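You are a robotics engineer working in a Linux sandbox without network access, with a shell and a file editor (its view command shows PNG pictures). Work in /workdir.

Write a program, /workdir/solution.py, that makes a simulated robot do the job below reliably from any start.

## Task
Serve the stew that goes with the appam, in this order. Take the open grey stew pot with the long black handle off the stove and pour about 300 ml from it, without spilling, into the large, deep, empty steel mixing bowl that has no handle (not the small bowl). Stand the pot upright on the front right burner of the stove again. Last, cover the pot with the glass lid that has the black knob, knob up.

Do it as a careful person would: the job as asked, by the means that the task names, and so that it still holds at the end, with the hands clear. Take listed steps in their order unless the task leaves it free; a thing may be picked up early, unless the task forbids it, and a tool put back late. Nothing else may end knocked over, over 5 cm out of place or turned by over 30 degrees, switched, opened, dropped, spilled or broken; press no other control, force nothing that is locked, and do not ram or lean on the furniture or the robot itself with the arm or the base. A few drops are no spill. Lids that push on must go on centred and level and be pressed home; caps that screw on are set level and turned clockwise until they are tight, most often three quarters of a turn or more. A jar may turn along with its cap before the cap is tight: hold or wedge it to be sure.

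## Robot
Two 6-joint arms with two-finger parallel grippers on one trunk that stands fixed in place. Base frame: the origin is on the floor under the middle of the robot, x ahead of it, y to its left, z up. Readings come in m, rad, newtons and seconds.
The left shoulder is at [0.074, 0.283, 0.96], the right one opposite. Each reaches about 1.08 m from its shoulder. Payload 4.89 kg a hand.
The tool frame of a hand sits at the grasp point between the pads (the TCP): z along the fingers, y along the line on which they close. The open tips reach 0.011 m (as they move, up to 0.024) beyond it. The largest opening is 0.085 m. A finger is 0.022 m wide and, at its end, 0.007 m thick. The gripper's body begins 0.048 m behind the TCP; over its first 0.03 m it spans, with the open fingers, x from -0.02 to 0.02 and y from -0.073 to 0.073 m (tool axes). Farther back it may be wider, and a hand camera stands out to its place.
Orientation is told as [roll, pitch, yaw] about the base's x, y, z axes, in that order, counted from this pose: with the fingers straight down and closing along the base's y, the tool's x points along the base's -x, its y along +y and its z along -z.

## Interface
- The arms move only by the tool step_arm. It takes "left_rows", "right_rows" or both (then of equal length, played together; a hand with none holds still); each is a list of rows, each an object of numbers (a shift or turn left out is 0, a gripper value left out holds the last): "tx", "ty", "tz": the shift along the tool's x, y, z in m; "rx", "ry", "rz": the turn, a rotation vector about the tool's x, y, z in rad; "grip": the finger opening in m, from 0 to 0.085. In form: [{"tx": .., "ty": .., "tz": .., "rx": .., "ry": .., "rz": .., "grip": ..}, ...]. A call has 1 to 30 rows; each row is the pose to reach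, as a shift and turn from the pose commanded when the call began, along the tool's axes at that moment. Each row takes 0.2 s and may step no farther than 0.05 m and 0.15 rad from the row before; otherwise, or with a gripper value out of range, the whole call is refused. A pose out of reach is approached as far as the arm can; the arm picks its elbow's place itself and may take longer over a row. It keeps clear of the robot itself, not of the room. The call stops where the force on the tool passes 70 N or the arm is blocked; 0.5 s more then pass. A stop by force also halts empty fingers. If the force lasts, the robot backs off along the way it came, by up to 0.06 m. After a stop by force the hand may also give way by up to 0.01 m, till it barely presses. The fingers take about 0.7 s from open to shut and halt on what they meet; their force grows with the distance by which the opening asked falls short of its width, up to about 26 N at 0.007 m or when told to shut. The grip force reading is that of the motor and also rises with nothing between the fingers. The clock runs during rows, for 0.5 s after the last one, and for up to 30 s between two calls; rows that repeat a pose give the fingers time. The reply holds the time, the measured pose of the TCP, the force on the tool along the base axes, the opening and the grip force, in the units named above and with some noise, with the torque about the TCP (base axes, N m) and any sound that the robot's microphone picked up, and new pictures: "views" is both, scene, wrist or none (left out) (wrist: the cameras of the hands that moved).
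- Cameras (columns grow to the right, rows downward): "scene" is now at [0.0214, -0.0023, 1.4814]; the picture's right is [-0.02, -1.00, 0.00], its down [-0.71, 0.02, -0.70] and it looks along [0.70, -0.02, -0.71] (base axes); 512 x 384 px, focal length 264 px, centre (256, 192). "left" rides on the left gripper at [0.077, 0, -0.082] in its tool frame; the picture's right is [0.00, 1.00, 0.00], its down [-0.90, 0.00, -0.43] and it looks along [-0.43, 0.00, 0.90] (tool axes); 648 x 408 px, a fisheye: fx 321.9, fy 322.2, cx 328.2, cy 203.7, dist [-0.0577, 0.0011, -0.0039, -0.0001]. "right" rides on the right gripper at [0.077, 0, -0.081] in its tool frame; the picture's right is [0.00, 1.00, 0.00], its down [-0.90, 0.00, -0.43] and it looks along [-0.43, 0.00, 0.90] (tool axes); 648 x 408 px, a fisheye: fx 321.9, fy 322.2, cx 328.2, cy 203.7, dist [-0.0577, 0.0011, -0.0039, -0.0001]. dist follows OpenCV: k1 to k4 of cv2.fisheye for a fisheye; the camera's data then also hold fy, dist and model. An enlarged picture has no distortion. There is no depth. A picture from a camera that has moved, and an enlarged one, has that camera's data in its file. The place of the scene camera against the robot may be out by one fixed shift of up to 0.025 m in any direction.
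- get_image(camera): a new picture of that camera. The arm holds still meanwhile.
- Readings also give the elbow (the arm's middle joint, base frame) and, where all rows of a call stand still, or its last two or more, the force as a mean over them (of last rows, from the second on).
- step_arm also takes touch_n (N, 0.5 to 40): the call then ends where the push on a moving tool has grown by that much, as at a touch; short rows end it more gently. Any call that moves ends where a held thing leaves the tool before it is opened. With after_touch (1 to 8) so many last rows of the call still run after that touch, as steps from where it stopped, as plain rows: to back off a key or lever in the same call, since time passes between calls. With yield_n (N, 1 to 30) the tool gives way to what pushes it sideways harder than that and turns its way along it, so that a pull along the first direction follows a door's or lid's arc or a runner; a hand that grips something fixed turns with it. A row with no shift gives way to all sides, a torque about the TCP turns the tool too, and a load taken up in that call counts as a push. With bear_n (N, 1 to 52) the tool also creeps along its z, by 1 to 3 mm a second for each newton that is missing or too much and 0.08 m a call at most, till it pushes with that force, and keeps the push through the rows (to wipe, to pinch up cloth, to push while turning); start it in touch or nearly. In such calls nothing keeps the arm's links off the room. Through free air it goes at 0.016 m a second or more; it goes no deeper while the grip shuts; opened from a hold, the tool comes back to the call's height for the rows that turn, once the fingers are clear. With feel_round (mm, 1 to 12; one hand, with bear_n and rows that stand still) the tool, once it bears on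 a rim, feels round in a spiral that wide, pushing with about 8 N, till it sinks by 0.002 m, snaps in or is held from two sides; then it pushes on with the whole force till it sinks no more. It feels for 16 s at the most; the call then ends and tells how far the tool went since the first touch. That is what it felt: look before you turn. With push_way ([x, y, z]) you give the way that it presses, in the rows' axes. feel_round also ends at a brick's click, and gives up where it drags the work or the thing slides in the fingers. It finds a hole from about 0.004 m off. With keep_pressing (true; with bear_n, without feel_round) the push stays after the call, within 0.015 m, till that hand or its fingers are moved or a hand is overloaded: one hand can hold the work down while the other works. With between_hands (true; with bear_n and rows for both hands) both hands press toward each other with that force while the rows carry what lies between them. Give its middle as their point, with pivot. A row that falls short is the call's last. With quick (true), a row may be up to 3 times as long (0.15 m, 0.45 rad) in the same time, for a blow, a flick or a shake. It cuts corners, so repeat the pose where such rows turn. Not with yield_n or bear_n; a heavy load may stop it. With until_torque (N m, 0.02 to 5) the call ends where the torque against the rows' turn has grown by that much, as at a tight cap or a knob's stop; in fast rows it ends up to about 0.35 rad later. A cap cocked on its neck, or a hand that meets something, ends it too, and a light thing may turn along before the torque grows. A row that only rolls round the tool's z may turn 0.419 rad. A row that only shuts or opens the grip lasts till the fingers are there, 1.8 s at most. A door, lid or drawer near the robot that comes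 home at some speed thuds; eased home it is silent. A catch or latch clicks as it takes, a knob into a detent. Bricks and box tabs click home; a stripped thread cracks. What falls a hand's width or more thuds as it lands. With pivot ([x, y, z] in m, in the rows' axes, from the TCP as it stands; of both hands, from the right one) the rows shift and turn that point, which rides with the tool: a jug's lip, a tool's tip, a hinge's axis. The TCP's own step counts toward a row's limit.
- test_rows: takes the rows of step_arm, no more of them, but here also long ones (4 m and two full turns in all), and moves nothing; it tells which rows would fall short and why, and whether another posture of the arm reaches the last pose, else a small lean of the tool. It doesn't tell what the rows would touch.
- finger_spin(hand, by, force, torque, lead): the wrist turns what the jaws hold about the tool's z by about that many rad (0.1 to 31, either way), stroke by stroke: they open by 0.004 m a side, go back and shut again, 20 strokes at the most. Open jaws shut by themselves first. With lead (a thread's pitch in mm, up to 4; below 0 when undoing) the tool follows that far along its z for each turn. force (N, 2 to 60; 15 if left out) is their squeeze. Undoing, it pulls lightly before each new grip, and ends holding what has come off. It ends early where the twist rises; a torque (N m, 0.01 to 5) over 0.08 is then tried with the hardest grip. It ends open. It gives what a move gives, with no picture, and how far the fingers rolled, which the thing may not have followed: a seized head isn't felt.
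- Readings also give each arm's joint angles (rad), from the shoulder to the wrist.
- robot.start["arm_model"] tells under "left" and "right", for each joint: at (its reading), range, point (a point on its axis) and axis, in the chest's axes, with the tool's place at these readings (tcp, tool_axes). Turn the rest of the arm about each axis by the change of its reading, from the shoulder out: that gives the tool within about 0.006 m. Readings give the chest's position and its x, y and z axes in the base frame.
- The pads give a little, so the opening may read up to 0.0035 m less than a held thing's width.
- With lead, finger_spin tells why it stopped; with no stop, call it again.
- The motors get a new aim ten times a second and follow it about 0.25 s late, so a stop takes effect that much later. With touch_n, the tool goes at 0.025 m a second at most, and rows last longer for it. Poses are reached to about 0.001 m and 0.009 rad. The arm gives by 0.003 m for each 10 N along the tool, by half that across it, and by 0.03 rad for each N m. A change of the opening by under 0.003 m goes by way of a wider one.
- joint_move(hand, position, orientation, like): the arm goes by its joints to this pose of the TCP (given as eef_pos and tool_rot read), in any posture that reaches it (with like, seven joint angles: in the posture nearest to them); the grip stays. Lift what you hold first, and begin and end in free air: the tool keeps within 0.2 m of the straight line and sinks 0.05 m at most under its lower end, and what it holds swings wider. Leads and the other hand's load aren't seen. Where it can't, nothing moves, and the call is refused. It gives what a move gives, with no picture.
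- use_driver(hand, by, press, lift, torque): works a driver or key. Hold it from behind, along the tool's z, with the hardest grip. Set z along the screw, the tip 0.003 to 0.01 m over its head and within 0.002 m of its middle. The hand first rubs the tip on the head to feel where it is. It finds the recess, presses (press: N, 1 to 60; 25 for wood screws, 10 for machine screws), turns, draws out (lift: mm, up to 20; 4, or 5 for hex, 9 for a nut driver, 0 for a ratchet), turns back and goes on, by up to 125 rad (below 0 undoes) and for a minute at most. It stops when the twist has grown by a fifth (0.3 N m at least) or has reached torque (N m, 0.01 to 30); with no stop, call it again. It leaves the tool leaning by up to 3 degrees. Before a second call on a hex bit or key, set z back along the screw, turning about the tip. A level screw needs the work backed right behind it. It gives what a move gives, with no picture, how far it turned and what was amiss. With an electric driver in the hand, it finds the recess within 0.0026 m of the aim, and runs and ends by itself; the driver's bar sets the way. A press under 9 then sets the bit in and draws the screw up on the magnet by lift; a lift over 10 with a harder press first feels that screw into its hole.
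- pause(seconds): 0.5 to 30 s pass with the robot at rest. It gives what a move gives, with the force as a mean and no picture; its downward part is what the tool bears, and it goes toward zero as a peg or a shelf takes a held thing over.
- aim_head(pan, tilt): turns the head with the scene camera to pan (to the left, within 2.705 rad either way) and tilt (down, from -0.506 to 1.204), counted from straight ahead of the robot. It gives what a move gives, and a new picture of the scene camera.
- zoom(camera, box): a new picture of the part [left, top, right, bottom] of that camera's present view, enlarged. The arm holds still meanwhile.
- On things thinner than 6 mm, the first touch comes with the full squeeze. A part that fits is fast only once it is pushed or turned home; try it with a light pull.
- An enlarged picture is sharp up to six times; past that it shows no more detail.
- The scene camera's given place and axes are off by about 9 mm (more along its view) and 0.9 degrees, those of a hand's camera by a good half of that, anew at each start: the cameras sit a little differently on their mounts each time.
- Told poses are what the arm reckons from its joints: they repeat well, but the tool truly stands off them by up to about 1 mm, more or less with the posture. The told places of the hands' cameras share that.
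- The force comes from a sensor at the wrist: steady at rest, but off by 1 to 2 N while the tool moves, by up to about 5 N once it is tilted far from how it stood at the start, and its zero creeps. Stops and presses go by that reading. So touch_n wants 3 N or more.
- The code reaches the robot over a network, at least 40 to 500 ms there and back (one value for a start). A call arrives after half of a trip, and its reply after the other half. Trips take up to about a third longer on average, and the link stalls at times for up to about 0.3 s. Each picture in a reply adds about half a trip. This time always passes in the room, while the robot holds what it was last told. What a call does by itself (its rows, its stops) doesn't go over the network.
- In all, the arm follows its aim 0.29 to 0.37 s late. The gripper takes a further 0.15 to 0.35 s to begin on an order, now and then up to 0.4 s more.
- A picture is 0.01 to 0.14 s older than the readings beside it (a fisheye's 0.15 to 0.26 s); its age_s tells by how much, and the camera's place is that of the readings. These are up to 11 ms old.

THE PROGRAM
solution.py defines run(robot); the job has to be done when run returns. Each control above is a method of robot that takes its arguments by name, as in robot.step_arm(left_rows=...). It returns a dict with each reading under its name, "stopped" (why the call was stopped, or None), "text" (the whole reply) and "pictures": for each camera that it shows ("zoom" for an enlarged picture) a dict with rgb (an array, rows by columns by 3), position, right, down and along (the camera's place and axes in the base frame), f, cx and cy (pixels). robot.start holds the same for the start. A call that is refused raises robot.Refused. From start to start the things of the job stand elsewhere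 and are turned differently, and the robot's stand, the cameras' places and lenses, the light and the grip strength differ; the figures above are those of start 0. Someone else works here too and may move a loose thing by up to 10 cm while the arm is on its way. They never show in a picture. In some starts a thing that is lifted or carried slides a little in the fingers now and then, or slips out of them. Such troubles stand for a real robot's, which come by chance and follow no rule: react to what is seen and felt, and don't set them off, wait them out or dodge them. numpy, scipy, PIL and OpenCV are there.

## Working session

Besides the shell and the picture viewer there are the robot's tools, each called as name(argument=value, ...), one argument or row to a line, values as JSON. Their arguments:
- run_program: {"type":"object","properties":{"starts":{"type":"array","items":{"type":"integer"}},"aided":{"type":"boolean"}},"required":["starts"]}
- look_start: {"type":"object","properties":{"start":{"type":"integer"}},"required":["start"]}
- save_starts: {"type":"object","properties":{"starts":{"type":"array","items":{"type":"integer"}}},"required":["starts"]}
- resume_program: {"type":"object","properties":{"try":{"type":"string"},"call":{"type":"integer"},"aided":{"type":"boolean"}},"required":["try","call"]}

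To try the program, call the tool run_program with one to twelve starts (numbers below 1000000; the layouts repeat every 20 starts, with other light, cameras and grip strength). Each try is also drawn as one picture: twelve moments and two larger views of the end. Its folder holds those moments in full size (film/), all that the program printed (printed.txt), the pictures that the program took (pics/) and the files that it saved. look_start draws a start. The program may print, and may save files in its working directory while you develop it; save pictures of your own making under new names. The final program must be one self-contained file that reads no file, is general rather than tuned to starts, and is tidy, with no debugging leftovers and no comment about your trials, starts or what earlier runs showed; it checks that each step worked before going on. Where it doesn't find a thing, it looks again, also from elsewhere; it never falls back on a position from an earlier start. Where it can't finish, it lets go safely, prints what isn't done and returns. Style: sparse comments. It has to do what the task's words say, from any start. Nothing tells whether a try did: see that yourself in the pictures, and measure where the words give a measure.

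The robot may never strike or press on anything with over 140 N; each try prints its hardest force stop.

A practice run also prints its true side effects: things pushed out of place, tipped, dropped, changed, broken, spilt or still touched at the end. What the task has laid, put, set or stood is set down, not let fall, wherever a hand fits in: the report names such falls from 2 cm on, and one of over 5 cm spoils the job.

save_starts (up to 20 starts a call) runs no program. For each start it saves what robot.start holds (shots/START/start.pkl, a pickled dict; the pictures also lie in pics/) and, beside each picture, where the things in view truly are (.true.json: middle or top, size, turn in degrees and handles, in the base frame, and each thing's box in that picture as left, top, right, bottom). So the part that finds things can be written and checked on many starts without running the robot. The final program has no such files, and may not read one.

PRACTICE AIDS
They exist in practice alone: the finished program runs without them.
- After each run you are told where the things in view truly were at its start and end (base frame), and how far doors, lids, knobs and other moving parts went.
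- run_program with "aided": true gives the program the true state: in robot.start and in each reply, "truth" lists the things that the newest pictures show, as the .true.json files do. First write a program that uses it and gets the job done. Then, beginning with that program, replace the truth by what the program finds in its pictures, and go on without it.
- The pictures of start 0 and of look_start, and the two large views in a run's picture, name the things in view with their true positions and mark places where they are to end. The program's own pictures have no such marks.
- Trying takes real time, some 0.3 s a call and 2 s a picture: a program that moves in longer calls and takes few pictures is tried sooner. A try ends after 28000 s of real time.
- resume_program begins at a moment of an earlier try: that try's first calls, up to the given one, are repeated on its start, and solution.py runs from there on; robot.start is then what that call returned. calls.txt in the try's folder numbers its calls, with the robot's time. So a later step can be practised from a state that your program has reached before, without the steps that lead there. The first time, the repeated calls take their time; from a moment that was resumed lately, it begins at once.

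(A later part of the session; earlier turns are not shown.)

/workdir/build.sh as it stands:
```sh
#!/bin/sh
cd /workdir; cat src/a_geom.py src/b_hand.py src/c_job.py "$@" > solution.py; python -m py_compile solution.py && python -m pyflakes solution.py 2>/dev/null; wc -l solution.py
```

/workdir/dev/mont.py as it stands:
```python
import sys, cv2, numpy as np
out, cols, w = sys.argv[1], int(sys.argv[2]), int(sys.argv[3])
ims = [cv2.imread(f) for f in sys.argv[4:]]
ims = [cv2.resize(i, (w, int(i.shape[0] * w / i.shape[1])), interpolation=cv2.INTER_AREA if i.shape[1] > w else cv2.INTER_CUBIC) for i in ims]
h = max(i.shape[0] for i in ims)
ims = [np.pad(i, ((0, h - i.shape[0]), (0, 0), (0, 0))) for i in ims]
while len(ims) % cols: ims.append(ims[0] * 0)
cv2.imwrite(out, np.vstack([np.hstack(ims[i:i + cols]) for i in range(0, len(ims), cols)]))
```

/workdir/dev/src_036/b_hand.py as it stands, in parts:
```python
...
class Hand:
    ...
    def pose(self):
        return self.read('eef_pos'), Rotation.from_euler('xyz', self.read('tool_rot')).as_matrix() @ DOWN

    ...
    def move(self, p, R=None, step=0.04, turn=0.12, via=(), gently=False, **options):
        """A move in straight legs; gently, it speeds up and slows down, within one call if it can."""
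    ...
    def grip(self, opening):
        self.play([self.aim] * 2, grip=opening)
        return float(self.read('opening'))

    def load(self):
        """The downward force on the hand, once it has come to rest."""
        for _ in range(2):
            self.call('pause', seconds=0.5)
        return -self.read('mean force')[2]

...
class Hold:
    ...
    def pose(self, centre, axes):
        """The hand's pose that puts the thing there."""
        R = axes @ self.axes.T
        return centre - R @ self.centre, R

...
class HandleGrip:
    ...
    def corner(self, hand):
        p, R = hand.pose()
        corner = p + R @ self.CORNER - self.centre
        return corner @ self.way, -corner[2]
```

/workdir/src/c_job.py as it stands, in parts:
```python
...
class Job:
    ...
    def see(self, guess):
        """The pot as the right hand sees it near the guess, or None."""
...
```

run_program(
  starts=[110,111,112,113,114,115,116,117,118,119],
)

```text
start 110: the program ran to its end; ended at 625 s after 308 calls; force stops 0; side effects: stew lid was dropped, not set down; picture: runs/040_start110/film.png
truly, at the start (base frame, m): stew pot middle [0.743, 0.255, 0.985], turned -90.0 degrees; steel mixing bowl middle [0.565, -0.088, 0.847], turned -142.0 degrees; large glass lid middle [0.551, -0.442, 0.829], turned -78.0 degrees
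truly, at the end (base frame, m): stew pot middle [0.762, 0.268, 0.985], turned -107.0 degrees; steel mixing bowl middle [0.565, -0.088, 0.847], turned -142.0 degrees; front right burner top [0.792, 0.25, 0.941], turned -90.0 degrees; large glass lid middle [0.598, -0.267, 0.874], turned -65.0 degrees; noodle saucepan middle [0.799, -0.618, 0.846], turned -87.0 degrees; masala cup middle [0.905, -0.675, 0.811], turned -90.0 degrees; fork middle [0.848, -0.735, 0.811], turned -90.0 degrees; dry noodle cake middle [0.975, -0.565, 0.816], turned -76.0 degrees; steel stew bowl middle [0.995, -0.728, 0.826], turned -90.0 degrees; steel side plate middle [0.975, -0.565, 0.807], turned -90.0 degrees; spoon middle [0.732, -0.705, 0.809], turned -88.0 degrees; pan support middle [0.793, 0.248, 0.917], turned -44.0 degrees; burner head middle [0.792, 0.25, 0.909], turned 48.0 degrees; steel water jug middle [0.985, -0.863, 0.876], turned -140.0 degrees; school tiffin box lid middle [0.785, -0.875, 0.852], turned -90.0 degrees; school tiffin box middle [0.785, -0.875, 0.828], turned -90.0 degrees
truly, parts that move: front right burner knob turns from 0 (shut) to 150 (open) degrees: 0 at the start, 0 to 0 on the way, 0 at the end; back right burner knob turns from 0 (shut) to 150 (open) degrees: 0 at the start, 0 to 0 on the way, 0 at the end; back left burner knob turns from 0 (shut) to 150 (open) degrees: 150 at the start, 150 to 150 on the way, 150 at the end; front left burner knob turns from 0 (shut) to 150 (open) degrees: 0 at the start, 0 to 0 on the way, 0 at the end; top drawer slides from 0 (shut) to 475 (open) mm: 0 at the start, 0 to 0 on the way, 0 at the end; second drawer slides from 0 (shut) to 475 (open) mm: 0 at the start, 0 to 0 on the way, 0 at the end
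Trouble: left hand: stopped in row 13 (left hand): the held thing left the tool; the commanded pose is now the measured one
Trouble: the lid wasn't found
Trouble: the lid wasn't found
Trouble: the lid wasn't found
Trouble: the lid wasn't found
Trouble: the lid wasn't found
Trouble: the lid wasn't found
Trouble: the lid wasn't found
Trouble: the lid wasn't found
Trouble: the lid wasn't found
Trouble: the lid wasn't found
Trouble: the lid wasn't found
Trouble: the lid wasn't found
Trouble: the lid wasn't found
Trouble: the lid wasn't found
Not done: covering the pot

start 111: the program ran to its end; ended at 283 s after 155 calls; force stops 0; side effects: none; picture: runs/040_start111/film.png
truly, at the start (base frame, m): stew pot middle [0.743, 0.304, 0.985], turned -90.0 degrees; steel mixing bowl middle [0.529, -0.115, 0.847], turned 176.0 degrees; large glass lid middle [0.554, -0.424, 0.829], turned 164.0 degrees; front right burner knob middle [0.616, 0.29, 0.854], turned to 0.0 degrees (shut 0.0, open 150.0); back right burner knob middle [0.616, 0.41, 0.854], turned to 0.0 degrees (shut 0.0, open 150.0); pan support middle [0.792, 0.3, 0.917], turned -44.0 degrees; burner head middle [0.792, 0.3, 0.909], turned 48.0 degrees; back left burner knob middle [0.616, 0.54, 0.854], turned to 150.0 degrees (shut 0.0, open 150.0)
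truly, at the end (base frame, m): stew pot middle [0.758, 0.312, 0.985], turned -94.0 degrees; steel mixing bowl middle [0.529, -0.115, 0.847], turned 176.0 degrees; large glass lid middle [0.793, 0.298, 1.052], turned -146.0 degrees; pan support middle [0.792, 0.3, 0.917], turned -44.0 degrees; burner head middle [0.792, 0.3, 0.909], turned 48.0 degrees; pan support middle [1.027, 0.3, 0.916], turned -60.0 degrees; burner head middle [1.027, 0.3, 0.909], turned 0.0 degrees; front right burner knob middle [0.616, 0.29, 0.854], turned to 0.0 degrees (shut 0.0, open 150.0); back right burner knob middle [0.616, 0.41, 0.854], turned to 0.0 degrees (shut 0.0, open 150.0); fluted dinner plate middle [0.758, 0.671, 0.949], turned -90.0 degrees; appam pancake middle [0.756, 0.675, 0.948]; pan support middle [0.792, 0.65, 0.916], turned -70.0 degrees; back left burner knob middle [0.616, 0.54, 0.854], turned to 150.0 degrees (shut 0.0, open 150.0); burner head middle [0.792, 0.65, 0.909], turned -30.0 degrees
truly, parts that move: front right burner knob turns from 0 (shut) to 150 (open) degrees: 0 at the start, 0 to 0 on the way, 0 at the end; back right burner knob turns from 0 (shut) to 150 (open) degrees: 0 at the start, 0 to 0 on the way, 0 at the end; back left burner knob turns from 0 (shut) to 150 (open) degrees: 150 at the start, 150 to 150 on the way, 150 at the end; front left burner knob turns from 0 (shut) to 150 (open) degrees: 0 at the start, 0 to 0 on the way, 0 at the end; top drawer slides from 0 (shut) to 475 (open) mm: 0 at the start, 0 to 0 on the way, 0 at the end; second drawer slides from 0 (shut) to 475 (open) mm: 0 at the start, 0 to 0 on the way, 0 at the end
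Done: about 300 ml served, the pot is back on its burner and covered.

start 112: the program ran to its end; ended at 267 s after 135 calls; force stops 0; side effects: none; picture: runs/040_start112/film.png
truly, at the start (base frame, m): stew pot middle [0.693, 0.354, 0.985], turned -90.0 degrees; steel mixing bowl middle [0.509, 0.049, 0.847], turned 168.0 degrees; large glass lid middle [0.514, -0.362, 0.829], turned 11.0 degrees; back right burner knob middle [0.566, 0.46, 0.854], turned to 0.0 degrees (shut 0.0, open 150.0); front right burner knob middle [0.566, 0.34, 0.854], turned to 0.0 degrees (shut 0.0, open 150.0); pan support middle [0.742, 0.35, 0.917], turned -44.0 degrees; burner head middle [0.742, 0.35, 0.909], turned 48.0 degrees; back left burner knob middle [0.566, 0.59, 0.854], turned to 150.0 degrees (shut 0.0, open 150.0); fluted dinner plate middle [0.708, 0.721, 0.949], turned -90.0 degrees; appam pancake middle [0.706, 0.725, 0.948]
truly, at the end (base frame, m): stew pot middle [0.705, 0.362, 0.985], turned -94.0 degrees; steel mixing bowl middle [0.509, 0.049, 0.847], turned 168.0 degrees; front right burner top [0.742, 0.35, 0.941], turned -90.0 degrees; large glass lid middle [0.743, 0.349, 1.051], turned 64.0 degrees; pan support middle [0.742, 0.35, 0.917], turned -44.0 degrees; burner head middle [0.742, 0.35, 0.909], turned 48.0 degrees; pan support middle [0.977, 0.35, 0.916], turned -60.0 degrees; burner head middle [0.977, 0.35, 0.909], turned 0.0 degrees; front right burner knob middle [0.566, 0.34, 0.854], turned to 0.0 degrees (shut 0.0, open 150.0); back right burner knob middle [0.566, 0.46, 0.854], turned to 0.0 degrees (shut 0.0, open 150.0); fluted dinner plate middle [0.708, 0.721, 0.949], turned -90.0 degrees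; appam pancake middle [0.706, 0.725, 0.948]; pan support middle [0.742, 0.7, 0.916], turned -70.0 degrees; back left burner knob middle [0.566, 0.59, 0.854], turned to 150.0 degrees (shut 0.0, open 150.0); burner head middle [0.742, 0.7, 0.909], turned -30.0 degrees
truly, parts that move: back right burner knob turns from 0 (shut) to 150 (open) degrees: 0 at the start, 0 to 0 on the way, 0 at the end; front right burner knob turns from 0 (shut) to 150 (open) degrees: 0 at the start, 0 to 0 on the way, 0 at the end; back left burner knob turns from 0 (shut) to 150 (open) degrees: 150 at the start, 150 to 150 on the way, 150 at the end; front left burner knob turns from 0 (shut) to 150 (open) degrees: 0 at the start, 0 to 0 on the way, 0 at the end; top drawer slides from 0 (shut) to 475 (open) mm: 0 at the start, 0 to 0 on the way, 0 at the end; second drawer slides from 0 (shut) to 475 (open) mm: 0 at the start, 0 to 0 on the way, 0 at the end
Done: about 300 ml served, the pot is back on its burner and covered.

start 113: the program ran to its end; ended at 277 s after 134 calls; force stops 0; side effects: none; picture: runs/040_start113/film.png
truly, at the start (base frame, m): stew pot middle [0.693, 0.354, 0.985], turned -90.0 degrees; steel mixing bowl middle [0.504, 0.027, 0.847], turned -44.0 degrees; large glass lid middle [0.499, -0.283, 0.829], turned 14.0 degrees; back right burner knob middle [0.566, 0.46, 0.854], turned to 0.0 degrees (shut 0.0, open 150.0); pan support middle [0.742, 0.35, 0.917], turned -44.0 degrees; burner head middle [0.742, 0.35, 0.909], turned 48.0 degrees; front right burner knob middle [0.566, 0.34, 0.854], turned to 0.0 degrees (shut 0.0, open 150.0); back left burner knob middle [0.566, 0.59, 0.854], turned to 150.0 degrees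 (shut 0.0, open 150.0); fluted dinner plate middle [0.708, 0.721, 0.949], turned -90.0 degrees; appam pancake middle [0.706, 0.725, 0.948]; pan support middle [0.742, 0.7, 0.916], turned -70.0 degrees; burner head middle [0.742, 0.7, 0.909], turned -30.0 degrees
truly, at the end (base frame, m): stew pot middle [0.708, 0.364, 0.985], turned -94.0 degrees; steel mixing bowl middle [0.504, 0.027, 0.847], turned -44.0 degrees; front right burner top [0.742, 0.35, 0.941], turned -90.0 degrees; large glass lid middle [0.74, 0.35, 1.051], turned 66.0 degrees; pan support middle [0.742, 0.35, 0.917], turned -44.0 degrees; burner head middle [0.742, 0.35, 0.909], turned 48.0 degrees; pan support middle [0.977, 0.35, 0.916], turned -60.0 degrees; burner head middle [0.977, 0.35, 0.909], turned 0.0 degrees; front right burner knob middle [0.566, 0.34, 0.854], turned to 0.0 degrees (shut 0.0, open 150.0); back right burner knob middle [0.566, 0.46, 0.854], turned to 0.0 degrees (shut 0.0, open 150.0); fluted dinner plate middle [0.708, 0.721, 0.949], turned -90.0 degrees; appam pancake middle [0.706, 0.725, 0.948]; pan support middle [0.742, 0.7, 0.916], turned -70.0 degrees; back left burner knob middle [0.566, 0.59, 0.854], turned to 150.0 degrees (shut 0.0, open 150.0); burner head middle [0.742, 0.7, 0.909], turned -30.0 degrees
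truly, parts that move: back right burner knob turns from 0 (shut) to 150 (open) degrees: 0 at the start, 0 to 0 on the way, 0 at the end; front right burner knob turns from 0 (shut) to 150 (open) degrees: 0 at the start, 0 to 0 on the way, 0 at the end; back left burner knob turns from 0 (shut) to 150 (open) degrees: 150 at the start, 150 to 150 on the way, 150 at the end; front left burner knob turns from 0 (shut) to 150 (open) degrees: 0 at the start, 0 to 0 on the way, 0 at the end; top drawer slides from 0 (shut) to 475 (open) mm: 0 at the start, 0 to 0 on the way, 0 at the end; second drawer slides from 0 (shut) to 475 (open) mm: 0 at the start, 0 to 0 on the way, 0 at the end
Done: about 300 ml served, the pot is back on its burner and covered.

start 114: the program ran to its end; ended at 245 s after 137 calls; force stops 0; side effects: none; picture: runs/040_start114/film.png
truly, at the start (base frame, m): stew pot middle [0.743, 0.255, 0.985], turned -90.0 degrees; steel mixing bowl middle [0.541, -0.079, 0.847], turned -175.0 degrees; large glass lid middle [0.572, -0.392, 0.829], turned -100.0 degrees; front right burner knob middle [0.616, 0.24, 0.854], turned to 0.0 degrees (shut 0.0, open 150.0); back right burner knob middle [0.616, 0.36, 0.854], turned to 0.0 degrees (shut 0.0, open 150.0); pan support middle [0.792, 0.25, 0.917], turned -44.0 degrees; burner head middle [0.792, 0.25, 0.909], turned 48.0 degrees
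truly, at the end (base frame, m): stew pot middle [0.76, 0.267, 0.985], turned -103.0 degrees; steel mixing bowl middle [0.541, -0.079, 0.847], turned -175.0 degrees; large glass lid middle [0.791, 0.247, 1.051], turned -56.0 degrees; pan support middle [0.792, 0.249, 0.917], turned -44.0 degrees; burner head middle [0.792, 0.25, 0.909], turned 48.0 degrees; pan support middle [1.027, 0.25, 0.916], turned -60.0 degrees; burner head middle [1.027, 0.25, 0.909], turned 0.0 degrees; front right burner knob middle [0.616, 0.24, 0.854], turned to 0.0 degrees (shut 0.0, open 150.0); back right burner knob middle [0.616, 0.36, 0.854], turned to 0.0 degrees (shut 0.0, open 150.0); fluted dinner plate middle [0.758, 0.621, 0.949], turned -90.0 degrees; appam pancake middle [0.756, 0.625, 0.948]; pan support middle [0.792, 0.6, 0.916], turned -70.0 degrees; back left burner knob middle [0.616, 0.49, 0.854], turned to 150.0 degrees (shut 0.0, open 150.0)
truly, parts that move: front right burner knob turns from 0 (shut) to 150 (open) degrees: 0 at the start, 0 to 0 on the way, 0 at the end; back right burner knob turns from 0 (shut) to 150 (open) degrees: 0 at the start, 0 to 0 on the way, 0 at the end; back left burner knob turns from 0 (shut) to 150 (open) degrees: 150 at the start, 150 to 150 on the way, 150 at the end; front left burner knob turns from 0 (shut) to 150 (open) degrees: 0 at the start, 0 to 0 on the way, 0 at the end; top drawer slides from 0 (shut) to 475 (open) mm: 0 at the start, 0 to 0 on the way, 0 at the end; second drawer slides from 0 (shut) to 475 (open) mm: 0 at the start, 0 to 0 on the way, 0 at the end
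Done: about 300 ml served, the pot is back on its burner and covered.

start 115: the program ran to its end; ended at 451 s after 224 calls; force stops 0; side effects: none; picture: runs/040_start115/film.png
truly, at the start (base frame, m): stew pot middle [0.743, 0.254, 0.985], turned -90.0 degrees; steel mixing bowl middle [0.571, -0.129, 0.847], turned 87.0 degrees; large glass lid middle [0.547, -0.566, 0.829], turned -47.0 degrees; front right burner knob middle [0.616, 0.24, 0.854], turned to 0.0 degrees (shut 0.0, open 150.0); back right burner knob middle [0.616, 0.36, 0.854], turned to 0.0 degrees (shut 0.0, open 150.0); pan support middle [0.792, 0.25, 0.917], turned -44.0 degrees; burner head middle [0.792, 0.25, 0.909], turned 48.0 degrees; back left burner knob middle [0.616, 0.49, 0.854], turned to 150.0 degrees (shut 0.0, open 150.0)
truly, at the end (base frame, m): stew pot middle [0.762, 0.271, 0.985], turned -110.0 degrees; steel mixing bowl middle [0.572, -0.128, 0.847], turned 89.0 degrees; large glass lid middle [0.792, 0.248, 1.052], turned -7.0 degrees; pan support middle [0.792, 0.25, 0.917], turned -44.0 degrees; burner head middle [0.792, 0.25, 0.909], turned 48.0 degrees; pan support middle [1.027, 0.25, 0.916], turned -60.0 degrees; burner head middle [1.027, 0.25, 0.909], turned 0.0 degrees; front right burner knob middle [0.616, 0.24, 0.854], turned to 0.0 degrees (shut 0.0, open 150.0); back right burner knob middle [0.616, 0.36, 0.854], turned to 0.0 degrees (shut 0.0, open 150.0); fluted dinner plate middle [0.758, 0.621, 0.949], turned -90.0 degrees; appam pancake middle [0.756, 0.625, 0.948]; pan support middle [0.792, 0.6, 0.916], turned -70.0 degrees; back left burner knob middle [0.616, 0.49, 0.854], turned to 150.0 degrees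 (shut 0.0, open 150.0); burner head middle [0.792, 0.6, 0.909], turned -30.0 degrees
truly, parts that move: front right burner knob turns from 0 (shut) to 150 (open) degrees: 0 at the start, 0 to 0 on the way, 0 at the end; back right burner knob turns from 0 (shut) to 150 (open) degrees: 0 at the start, 0 to 0 on the way, 0 at the end; back left burner knob turns from 0 (shut) to 150 (open) degrees: 150 at the start, 150 to 150 on the way, 150 at the end; front left burner knob turns from 0 (shut) to 150 (open) degrees: 0 at the start, 0 to 0 on the way, 0 at the end; top drawer slides from 0 (shut) to 475 (open) mm: 0 at the start, 0 to 0 on the way, 0 at the end; second drawer slides from 0 (shut) to 475 (open) mm: 0 at the start, 0 to 0 on the way, 0 at the end
Trouble: right hand: stopped in row 8 (right hand): the held thing left the tool; the commanded pose is now the measured one
Trouble: left hand: stopped in row 11 (left hand): the held thing left the tool; the commanded pose is now the measured one
Trouble: the lid doesn't hang free
Done: about 300 ml served, the pot is back on its burner and covered.

start 116: the program ran to its end; ended at 275 s after 134 calls; force stops 0; side effects: none; picture: runs/040_start116/film.png
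truly, at the start (base frame, m): stew pot middle [0.743, 0.304, 0.985], turned -90.0 degrees; steel mixing bowl middle [0.563, -0.041, 0.847], turned 159.0 degrees; large glass lid middle [0.541, -0.33, 0.829], turned -32.0 degrees; front right burner knob middle [0.616, 0.29, 0.854], turned to 0.0 degrees (shut 0.0, open 150.0); back right burner knob middle [0.616, 0.41, 0.854], turned to 0.0 degrees (shut 0.0, open 150.0); pan support middle [0.792, 0.3, 0.917], turned -44.0 degrees
truly, at the end (base frame, m): stew pot middle [0.757, 0.313, 0.985], turned -93.0 degrees; steel mixing bowl middle [0.563, -0.041, 0.847], turned 159.0 degrees; large glass lid middle [0.792, 0.3, 1.051], turned 17.0 degrees; pan support middle [0.792, 0.3, 0.917], turned -44.0 degrees; burner head middle [0.792, 0.3, 0.909], turned 48.0 degrees; pan support middle [1.027, 0.3, 0.916], turned -60.0 degrees; burner head middle [1.027, 0.3, 0.909], turned 0.0 degrees; front right burner knob middle [0.616, 0.29, 0.854], turned to 0.0 degrees (shut 0.0, open 150.0); back right burner knob middle [0.616, 0.41, 0.854], turned to 0.0 degrees (shut 0.0, open 150.0); fluted dinner plate middle [0.758, 0.671, 0.949], turned -90.0 degrees; appam pancake middle [0.756, 0.675, 0.948]; pan support middle [0.792, 0.65, 0.916], turned -70.0 degrees; back left burner knob middle [0.616, 0.54, 0.854], turned to 150.0 degrees (shut 0.0, open 150.0)
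truly, parts that move: front right burner knob turns from 0 (shut) to 150 (open) degrees: 0 at the start, 0 to 0 on the way, 0 at the end; back right burner knob turns from 0 (shut) to 150 (open) degrees: 0 at the start, 0 to 0 on the way, 0 at the end; back left burner knob turns from 0 (shut) to 150 (open) degrees: 150 at the start, 150 to 150 on the way, 150 at the end; front left burner knob turns from 0 (shut) to 150 (open) degrees: 0 at the start, 0 to 0 on the way, 0 at the end; top drawer slides from 0 (shut) to 475 (open) mm: 0 at the start, 0 to 0 on the way, 0 at the end; second drawer slides from 0 (shut) to 475 (open) mm: 0 at the start, 0 to 0 on the way, 0 at the end
Done: about 300 ml served, the pot is back on its burner and covered.

start 117: the program ran to its end; ended at 286 s after 155 calls; force stops 0; side effects: none; picture: runs/040_start117/film.png
truly, at the start (base frame, m): stew pot middle [0.793, 0.355, 0.985], turned -90.0 degrees; steel mixing bowl middle [0.577, 0.056, 0.847], turned 159.0 degrees; large glass lid middle [0.607, -0.475, 0.829], turned -98.0 degrees; front right burner knob middle [0.666, 0.34, 0.854], turned to 0.0 degrees (shut 0.0, open 150.0); back right burner knob middle [0.666, 0.46, 0.854], turned to 0.0 degrees (shut 0.0, open 150.0)
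truly, at the end (base frame, m): stew pot middle [0.806, 0.364, 0.985], turned -94.0 degrees; steel mixing bowl middle [0.577, 0.056, 0.847], turned 159.0 degrees; large glass lid middle [0.843, 0.35, 1.051], turned -47.0 degrees; pan support middle [0.841, 0.351, 0.917], turned -44.0 degrees; burner head middle [0.842, 0.35, 0.909], turned 48.0 degrees; pan support middle [1.077, 0.35, 0.916], turned -60.0 degrees; burner head middle [1.077, 0.35, 0.909], turned 0.0 degrees; front right burner knob middle [0.666, 0.34, 0.854], turned to 0.0 degrees (shut 0.0, open 150.0); back right burner knob middle [0.666, 0.46, 0.854], turned to 0.0 degrees (shut 0.0, open 150.0); fluted dinner plate middle [0.808, 0.721, 0.949], turned -90.0 degrees; appam pancake middle [0.806, 0.725, 0.948]; pan support middle [0.842, 0.7, 0.916], turned -70.0 degrees; back left burner knob middle [0.666, 0.59, 0.854], turned to 150.0 degrees (shut 0.0, open 150.0); burner head middle [0.842, 0.7, 0.909], turned -30.0 degrees
truly, parts that move: front right burner knob turns from 0 (shut) to 150 (open) degrees: 0 at the start, 0 to 0 on the way, 0 at the end; back right burner knob turns from 0 (shut) to 150 (open) degrees: 0 at the start, 0 to 0 on the way, 0 at the end; back left burner knob turns from 0 (shut) to 150 (open) degrees: 150 at the start, 150 to 150 on the way, 150 at the end; front left burner knob turns from 0 (shut) to 150 (open) degrees: 0 at the start, 0 to 0 on the way, 0 at the end; top drawer slides from 0 (shut) to 475 (open) mm: 0 at the start, 0 to 0 on the way, 0 at the end; second drawer slides from 0 (shut) to 475 (open) mm: 0 at the start, 0 to 0 on the way, 0 at the end
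Done: about 300 ml served, the pot is back on its burner and covered.

start 118: the program ran to its end; ended at 556 s after 274 calls; force stops 0; side effects: none; picture: runs/040_start118/film.png
truly, at the start (base frame, m): stew pot middle [0.793, 0.304, 0.985], turned -90.0 degrees; steel mixing bowl middle [0.589, 0.002, 0.847], turned 168.0 degrees; large glass lid middle [0.591, -0.32, 0.829], turned -160.0 degrees; front right burner knob middle [0.666, 0.29, 0.854], turned to 0.0 degrees (shut 0.0, open 150.0); back right burner knob middle [0.666, 0.41, 0.854], turned to 0.0 degrees (shut 0.0, open 150.0)
truly, at the end (base frame, m): stew pot middle [0.805, 0.297, 0.985], turned -91.0 degrees; steel mixing bowl middle [0.589, 0.002, 0.847], turned 168.0 degrees; large glass lid middle [0.591, -0.32, 0.829], turned -160.0 degrees; front right burner knob middle [0.666, 0.29, 0.854], turned to 0.0 degrees (shut 0.0, open 150.0)
truly, parts that move: front right burner knob turns from 0 (shut) to 150 (open) degrees: 0 at the start, 0 to 0 on the way, 0 at the end; back right burner knob turns from 0 (shut) to 150 (open) degrees: 0 at the start, 0 to 0 on the way, 0 at the end; back left burner knob turns from 0 (shut) to 150 (open) degrees: 150 at the start, 150 to 150 on the way, 150 at the end; front left burner knob turns from 0 (shut) to 150 (open) degrees: 0 at the start, 0 to 0 on the way, 0 at the end
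Trouble: the pot's handle wasn't gripped well
Trouble: the pot's handle wasn't gripped well
Trouble: the pot's handle wasn't gripped well
Trouble: the pot's handle wasn't gripped well
Trouble: the pot's handle wasn't gripped well
Trouble: the pot's handle wasn't gripped well
Not done: pouring the stew, covering the pot

start 119: the program ran to its end; ended at 255 s after 134 calls; force stops 0; side effects: none; picture: runs/040_start119/film.png
truly, at the start (base frame, m): stew pot middle [0.743, 0.304, 0.985], turned -90.0 degrees; steel mixing bowl middle [0.522, -0.017, 0.847], turned -10.0 degrees; large glass lid middle [0.556, -0.268, 0.829], turned -175.0 degrees; front right burner knob middle [0.616, 0.29, 0.854], turned to 0.0 degrees (shut 0.0, open 150.0); back right burner knob middle [0.616, 0.41, 0.854], turned to 0.0 degrees (shut 0.0, open 150.0); pan support middle [0.792, 0.3, 0.917], turned -44.0 degrees
truly, at the end (base frame, m): stew pot middle [0.76, 0.312, 0.985], turned -97.0 degrees; steel mixing bowl middle [0.522, -0.017, 0.847], turned -10.0 degrees; large glass lid middle [0.792, 0.297, 1.052], turned -132.0 degrees; pan support middle [0.793, 0.297, 0.917], turned -43.0 degrees; burner head middle [0.792, 0.3, 0.909], turned 48.0 degrees; pan support middle [1.027, 0.3, 0.916], turned -60.0 degrees; burner head middle [1.027, 0.3, 0.909], turned 0.0 degrees; front right burner knob middle [0.616, 0.29, 0.854], turned to 0.0 degrees (shut 0.0, open 150.0); back right burner knob middle [0.616, 0.41, 0.854], turned to 0.0 degrees (shut 0.0, open 150.0); fluted dinner plate middle [0.758, 0.671, 0.949], turned -90.0 degrees
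truly, parts that move: front right burner knob turns from 0 (shut) to 150 (open) degrees: 0 at the start, 0 to 0 on the way, 0 at the end; back right burner knob turns from 0 (shut) to 150 (open) degrees: 0 at the start, 0 to 0 on the way, 0 at the end; back left burner knob turns from 0 (shut) to 150 (open) degrees: 150 at the start, 150 to 150 on the way, 150 at the end; front left burner knob turns from 0 (shut) to 150 (open) degrees: 0 at the start, 0 to 0 on the way, 0 at the end; top drawer slides from 0 (shut) to 475 (open) mm: 0 at the start, 0 to 0 on the way, 0 at the end; second drawer slides from 0 (shut) to 475 (open) mm: 0 at the start, 0 to 0 on the way, 0 at the end
Done: about 300 ml served, the pot is back on its burner and covered.
```

```bash
cd /workdir; awk '$1>25 && $1<100{printf "%s:%s:%s ", $1,$2,substr($4,1,4)}' runs/040_start118/calls.txt; echo; awk '$1>108 && $1<165{printf "%s:%s:%s ", $1,$2,substr($4,1,4)}' runs/040_start110/calls.txt; echo; ls runs/040_start110/pics | grep png | sed -n 24,42p | tr '\n' ' '; echo; ls runs/040_start118/pics | grep png | head -24 | tr '\n' ' '; cat dev/debug.py | head -70; grep -h "left the tool" runs/0[2-4]*/printed.txt | awk '{print $2,$7}' | sort | uniq -c
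```

```text
26:56.5:zoom 27:57.4:test 28:59.9:step 29:64.4:step 30:65.5:paus 31:66.6:paus 32:66.8:zoom 33:72.7:step 34:77.0:step 35:79.0:step 36:80.3:step 37:82.4:step 38:83.7:step 39:88.8:step 40:90.3:step 41:92.3:join 42:94.8:join 43:96.3:join 44:97.8:join 45:99.2:join 46:100.5:join 47:102.0:join 48:103.3:join 49:105.3:join 50:107.0:step 51:109.4:step 52:109.5:get_ 53:115.2:step 54:115.3:zoom 55:120.6:step 56:120.8:zoom 57:125.3:step 58:125.5:zoom 59:130.0:step 60:132.0:join 61:133.3:join 62:134.8:join 63:136.1:join 64:137.5:join 65:139.0:join 66:140.5:join 67:142.1:join 68:147.2:step 69:149.3:step 70:149.4:zoom 71:150.3:zoom 72:151.1:test 73:153.7:step 74:158.2:step 75:159.4:paus 76:160.5:paus 77:160.6:zoom 78:166.9:step 79:171.0:step 80:173.0:step 81:174.5:step 82:176.6:step 83:177.9:step 84:182.8:step 85:184.3:step 86:185.7:join 87:187.3:join 88:188.8:join 89:190.3:join 90:191.7:join 91:193.0:join 92:194.5:join 93:195.8:join 94:197.8:join 95:198.7:step 96:200.2:step 97:200.3:get_ 98:204.5:step 99:204.7:zoom 
109:211.0:join 110:213.2:join 111:215.2:step 112:220.5:step 113:220.7:get_ 114:224.0:step 115:224.2:get_ 116:227.6:step 117:227.8:get_ 118:229.6:step 119:229.8:test 120:231.1:step 121:231.3:get_ 122:233.0:paus 123:234.2:paus 124:235.5:step 125:237.8:step 126:240.6:step 127:242.3:step 128:243.5:paus 129:244.7:paus 130:246.2:step 131:250.0:step 132:251.9:step 133:253.2:step 134:255.2:step 135:257.9:step 136:258.1:get_ 137:261.9:step 138:262.1:get_ 139:265.8:step 140:270.3:step 141:270.5:test 142:271.8:step 143:271.9:get_ 144:273.7:paus 145:274.9:paus 146:276.0:step 147:278.3:step 148:280.9:step 149:282.6:step 150:283.8:paus 151:285.0:paus 152:288.2:step 153:290.5:step 154:292.8:step 155:293.9:step 156:297.6:step 157:297.8:get_ 158:301.7:step 159:301.9:get_ 160:305.2:step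 161:305.4:get_ 162:310.2:step 163:310.4:get_ 164:315.8:step 
114_zoom.png 125_zoom.png 142_left.png 144_right.png 146_right.png 150_right.png 167_right.png 170_right.png 175_left.png 191_left.png 193_right.png 195_right.png 198_right.png 200_right.png 203_left.png 205_right.png 208_right.png 210_right.png 212_right.png 
000_left.png 000_right.png 000_scene.png 002_right.png 005_right.png 009_left.png 012_zoom.png 015_zoom.png 017_zoom.png 033_zoom.png 034_zoom.png 042_zoom.png 068_left.png 071_zoom.png 073_zoom.png 076_zoom.png 091_zoom.png 092_zoom.png 099_zoom.png 123_left.png 125_zoom.png 128_zoom.png 130_zoom.png 144_zoom.png 

# ---- development log
import time as _time, pickle as _pickle
np.set_printoptions(precision=1, suppress=True, linewidth=200)
_T0 = _time.time(); _LOG = open('log.txt', 'w', buffering=1); _PICS = []
def log(*a): print(round(_time.time() - _T0), *a, file=_LOG)
def desc(r):
    if r is None: return 'None'
    return f"{type(r).__name__} {r.centre*1000} n{np.degrees(r.axes[:2,2])} yaw {np.degrees(np.arctan2(r.axes[1,0], r.axes[0,0])):.1f} seen {r.seen:.2f}"
def _wrap(cls, name, after):
    f = getattr(cls, name)
    def g(self, *a, **k):
        try: r = f(self, *a, **k)
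        except Exception as e:
            log(name, 'RAISED', repr(e), *([self.readings['text'], _state(self)] if name == 'play' else [])); raise
        after(self, r, *a, **k); return r
    setattr(cls, name, g)
def _state(h):
    p, R = h.pose()
    return f"{h.name} t{h.readings['clock']} p{p*1000} F{h.read('contact_force')} M{h.read('moment')} open {h.read('opening')*1000:.1f} ff {h.read('finger_force'):.0f} sag {(p-h.aim[0])*1000} {np.degrees(rotvec(R@h.aim[1].T))} q{h.read('joint angles')}"
def _played(h, r, poses, grip=None, touch=None):
    snd = [l for l in h.readings['text'].split('\n') if 'sound' in l.lower() or 'hear' in l.lower() or 'microphone' in l.lower()]
    log('  play', len(poses), grip, touch, r, _state(h), *snd)
_wrap(Hand, 'play', _played)
_wrap(Hand, 'load', lambda h, r, *a: log('  load', round(float(r), 2), h.readings['clock'], h.readings[h.name + '_mean force'], h.readings[h.name + '_moment']))
def _looked(h, pic, *a):
    _PICS.append(1); _pickle.dump(pic, open(f'p{len(_PICS):02d}_{h.name}.pkl', 'wb')); log('  look', f'p{len(_PICS):02d}_{h.name}')
_wrap(Hand, 'look', _looked)
def _reaches(h, poses):
    t = h.robot.test_rows(**h.rows(poses))['text']; r = 'every row is in reach' in t
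    log('  reaches', r, '' if r else t.replace('\n', ' | ')); return r
Hand.reaches = _reaches
_wrap(Ring, 'find', lambda s, r, *a, **k: log('    find', desc(s), '->', desc(r)))
_wrap(Ring, 'again', lambda s, r, *a, **k: log('  again', desc(r)))
_wrap(HandleGrip, 'corner', lambda s, r, *a: log('  corner', np.array(r) * 1000))
_wrap(Job, 'measure_pot', lambda j, r, *a: log('POT', desc(j.pot), 'burner', j.burner * 1000, 'mount', j.left.mount[:3] * 1000, np.degrees(j.left.mount[3:]), 'RMOUNT', j.right.mount[:3] * 1000, np.degrees(j.right.mount[3:])))
_wrap(Job, 'see', lambda j, r, g, *a: log('  see', desc(g), '=>', desc(r)))
_wrap(Ring, 'fit', lambda s, r, v, **k: k.get('calibrate') and log('  calib', desc(r[0])))
_wrap(Job, 'check_hold', lambda j, r, **k: log('HOLD', j.hold.centre * 1000, np.degrees(rotvec(j.hold.axes)), desc(j.hold.thing())))
for _n in ('search', 'seat_grip', 'take_pot', 'carry_to_bowl', 'pour', 'return_pot', 'take_lid', 'put_lid', 'cover_pot', 'bowl_stays', 'lid_on_pot', 'lay_lid', 'serve', 'clear_stove', 'free_hand'):
    if hasattr(Job, _n): _wrap(Job, _n, lambda j, r, *a, _n=_n, **k: log('DONE', _n, desc(r) if isinstance(r, Ring) else '' if isinstance(r, Hold) else r, round(j.poured)))
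_wrap(Job, 'weigh', lambda j, r: log('WEIGH', r, 'due', round(j.due), 'poured', round(j.poured)))
      3 (Slip in
      3 left 11
      2 left 12
      2 left 13
      2 left 4
      1 right 3
      2 right 4
      1 right 6
      2 right 8
```

View /workdir/runs/040_start110/film.png

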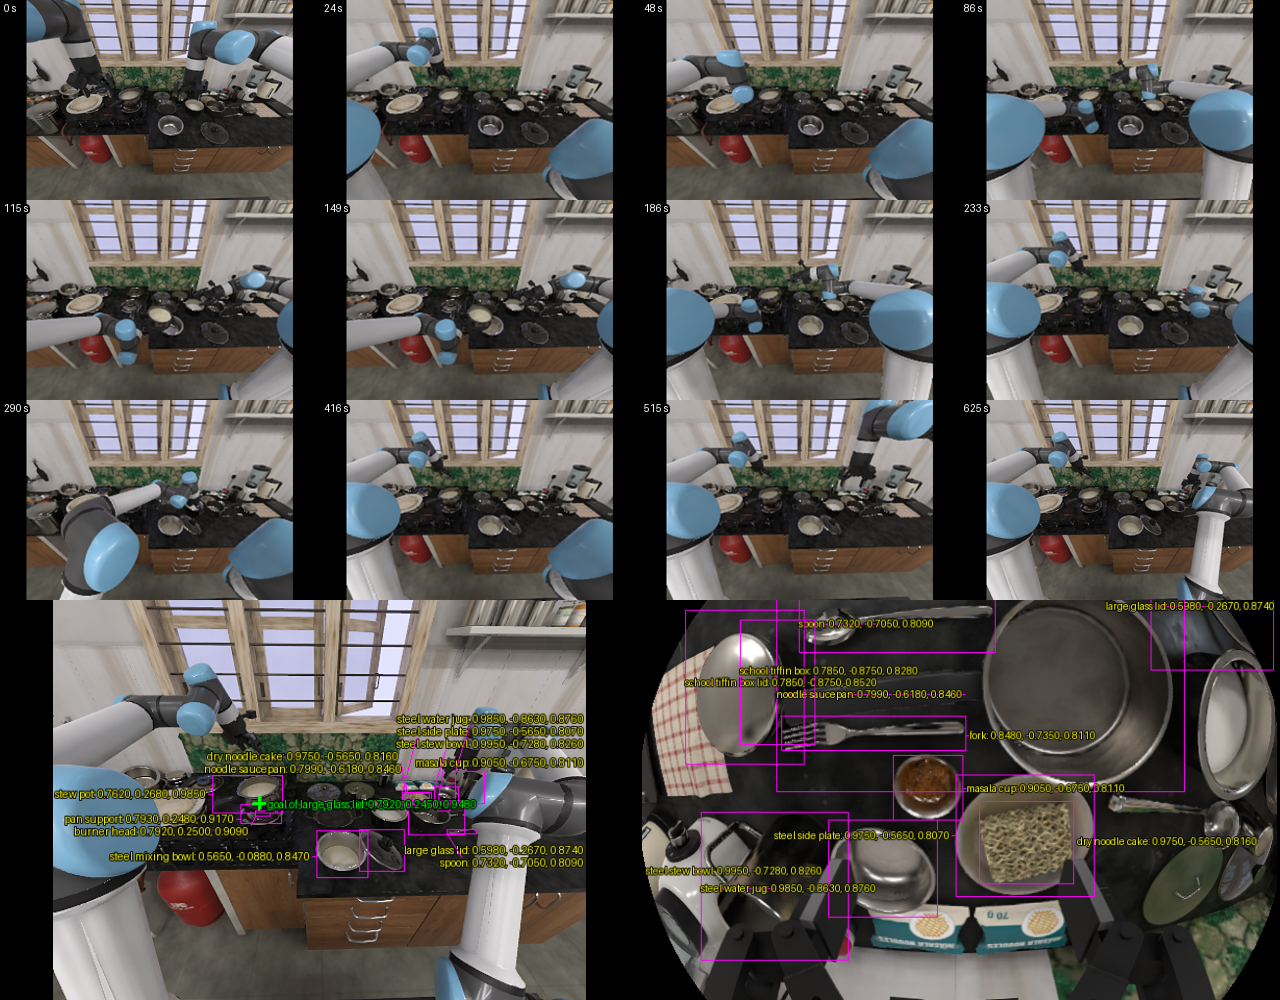

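```bash
cd /workdir; python dev/mont.py /tmp/m.png 3 648 runs/040_start110/pics/{175_left,193_right,195_right,198_right}.png runs/040_start118/pics/{034,042}_zoom.png
```

```text
(no output)
```

View /tmp/m.png

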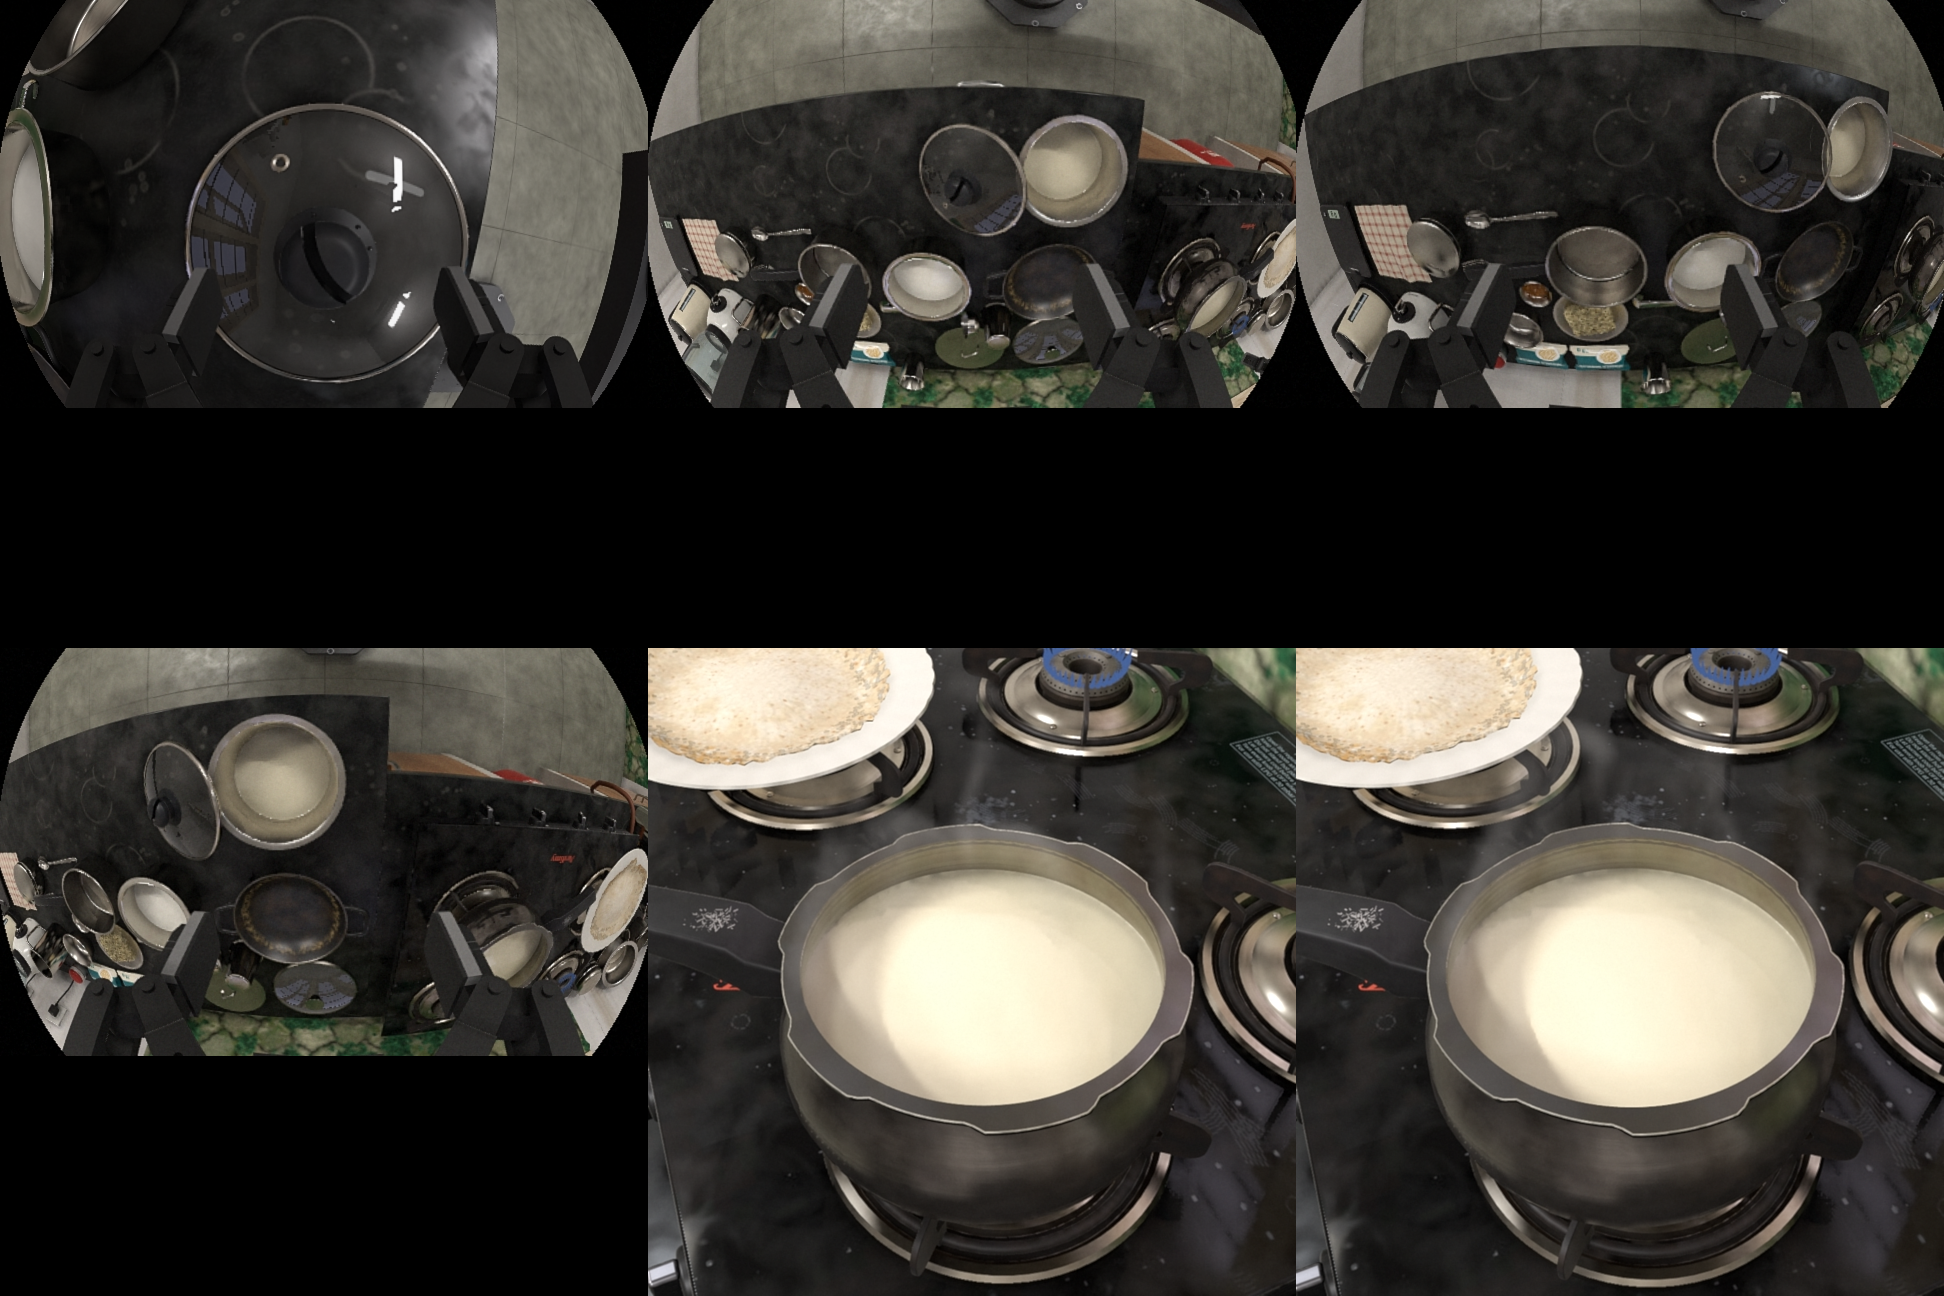

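```bash
cd /workdir; grep -h -B1 -A8 "corner" runs/034_start60/log.txt | head -14 | cut -c1-210; for f in runs/02[5-9]*/log.txt runs/03[0-4]*/log.txt; do grep -m2 " corner" $f | awk '{printf "%s %s %s %s ", $3,$4,$5,$6}' | tr -d '[]'; echo -n "| "; done
```

```text
214   play 18 None 3 True left t70.7 p[ 677.6  420.5 1013.4] F[-2.7 -1.4 -2.8] M[ 0.2 -0.4  0.1] open 76.0 ff 0 sag [0. 0. 0.] [0. 0. 0.] q[ 0.   0.3  0.   2.   0.7 -2.2 -0.9]
214   corner [91.6 41.5]
217   play 1 None None False left t71.6 p[ 676.5  421.3 1012.2] F[-1.7 -2.2 -3.1] M[ 0.2 -0.4  0.1] open 76.3 ff 0 sag [ 0.6 -0.4 -0.6] [-0.3  0.  -0.1] q[ 0.   0.3  0.   2.   0.7 -2.2 -0.9]
222   play 13 None 3 True left t73.8 p[ 676.5  421.3 1017.5] F[-2.  -2.6 -4.6] M[ 0.3 -0.5  0.1] open 76.3 ff 0 sag [0. 0. 0.] [0. 0. 0.] q[ 0.   0.3  0.   2.   0.7 -2.2 -0.9]
222   corner [92.9 37.3]
233   play 5 None None False left t76.4 p[ 672.7  425.1 1010.5] F[-2.  -2.4 -2.9] M[ 0.6 -0.   0.3] open 77.1 ff 5 sag [-0.8  0.1 -0.6] [0.5 0.8 0.4] q[ 0.   0.3  0.   2.   0.7 -2.2 -0.8]
238   play 2 0.06 None False left t78.1 p[ 673.5  425.1 1009.1] F[-1.8 -2.1 -5.6] M[1.2 0.5 0.1] open 69.6 ff 23 sag [-0.   0.1 -2. ] [1.7 1.6 0.3] q[ 0.   0.3  0.   2.   0.7 -2.2 -0.8]
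238 DONE seat_grip True 0
254   play 5 None None False left t80.0 p[ 673.7  425.5 1023.4] F[ -1.4  -2.3 -25.7] M[2.  1.6 0.2] open 69.6 ff 22 sag [ 0.2  0.5 -1.7] [0.6 1.  0. ] q[ 0.   0.3  0.   2.   0.7 -2.2 -0.7]
314   load 25.45 82.2 [-1.44, -2.09, -25.45] [1.95, 1.65, 0.11]
409   play 10 None None False left t85.8 p[ 672.9  424.9 1060.9] F[ -1.4  -2.1 -25.4] M[1.9 1.6 0.1] open 70.5 ff 25 sag [-0.6 -0.1 -0.2] [-0.1  0.2  0. ] q[ 0.   0.2  0.   1.9  0.6 -2.2 -0.7]
420   look p10_right
421     find Pot [ 775.1  344.5 1092.6] n[-3.2  4.3] yaw 139.7 seen 0.00 -> Pot [ 770.   342.5 1090.2] n[-2.7  3.7] yaw 135.6 seen 0.87
--
92.1 41.4   93.8 37.1   | 90.7 42.7   92.5 37.   | 91.4 41.6   93. 37.   | 93. 41.9   94.9 36.5   | 91.1 41.7   93.3 37.5   | 91.7 42.9   93.6 36.8   | 92.1 41.6   94.1 36.7   | 91.2 42.2   93. 36.9   | 92.4 41.5   94.4 36.8   | 91.7 42.4   93.6 37.4   | 93.4 42.3   94.7 36.9   | 92.5 43.1   94. 36.6   | 93.2 43.1   94.4 37.2   | 93.6 41.8   95.7 36.4   | 91.8 42.5   93.6 36.5   | 91.9 42.2   93.8 36.4   | 93.6 42.1   95. 36.6   | 91.8 42.3   93.6 37.2   | 91.3 42.2   93. 37.1   | 91.3 42.5   93.4 37.1   | 93.1 41.6   94.8 37.4   | 92.6 42.8   94.2 37.   | 92.3 41.7   94. 36.9   | 92.8 42.8   94.7 37.   | 92.4 43.   93.7 37.   | 93.6 42.3   96. 36.8   | 91.9 41.6   93.7 36.7   | 91.6 41.5   92.9 37.3   | 93.4 41.8   95.5 37.3   | 92. 41.6   94.1 37.   | 91.2 42.3   93.2 36.9   | 91.9 42.1   93.6 36.7   | 89.7 42.9   91.5 36.2   | 92.6 41.8   94.2 36.7   | 93.2 41.7   95.5 37.1   | 
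```

```bash
cd /workdir; cat > dev/probe.py <<'E'


def _seat(self, grip):
    hand, below = self.left, grip.LEDGE + 0.005
    hand.move(*grip.pose(grip.WALL + 0.01, below), step=0.005, touch=4)
    grip.corner(hand); hand.load()
    for out in np.arange(0.006, -0.0125, -0.002):
        hand.move(*grip.pose(grip.WALL + out, below)); grip.corner(hand); hand.load()
    self.see(self.pot)
    raise SystemExit


def run(robot):
    Job.seat_grip = _seat
    Job.clear_stove = lambda self: None
    try:
        Job(robot).run()
    except SystemExit:
        pass
E
./build.sh dev/debug.py dev/probe.py
```

```text
998 solution.py
```

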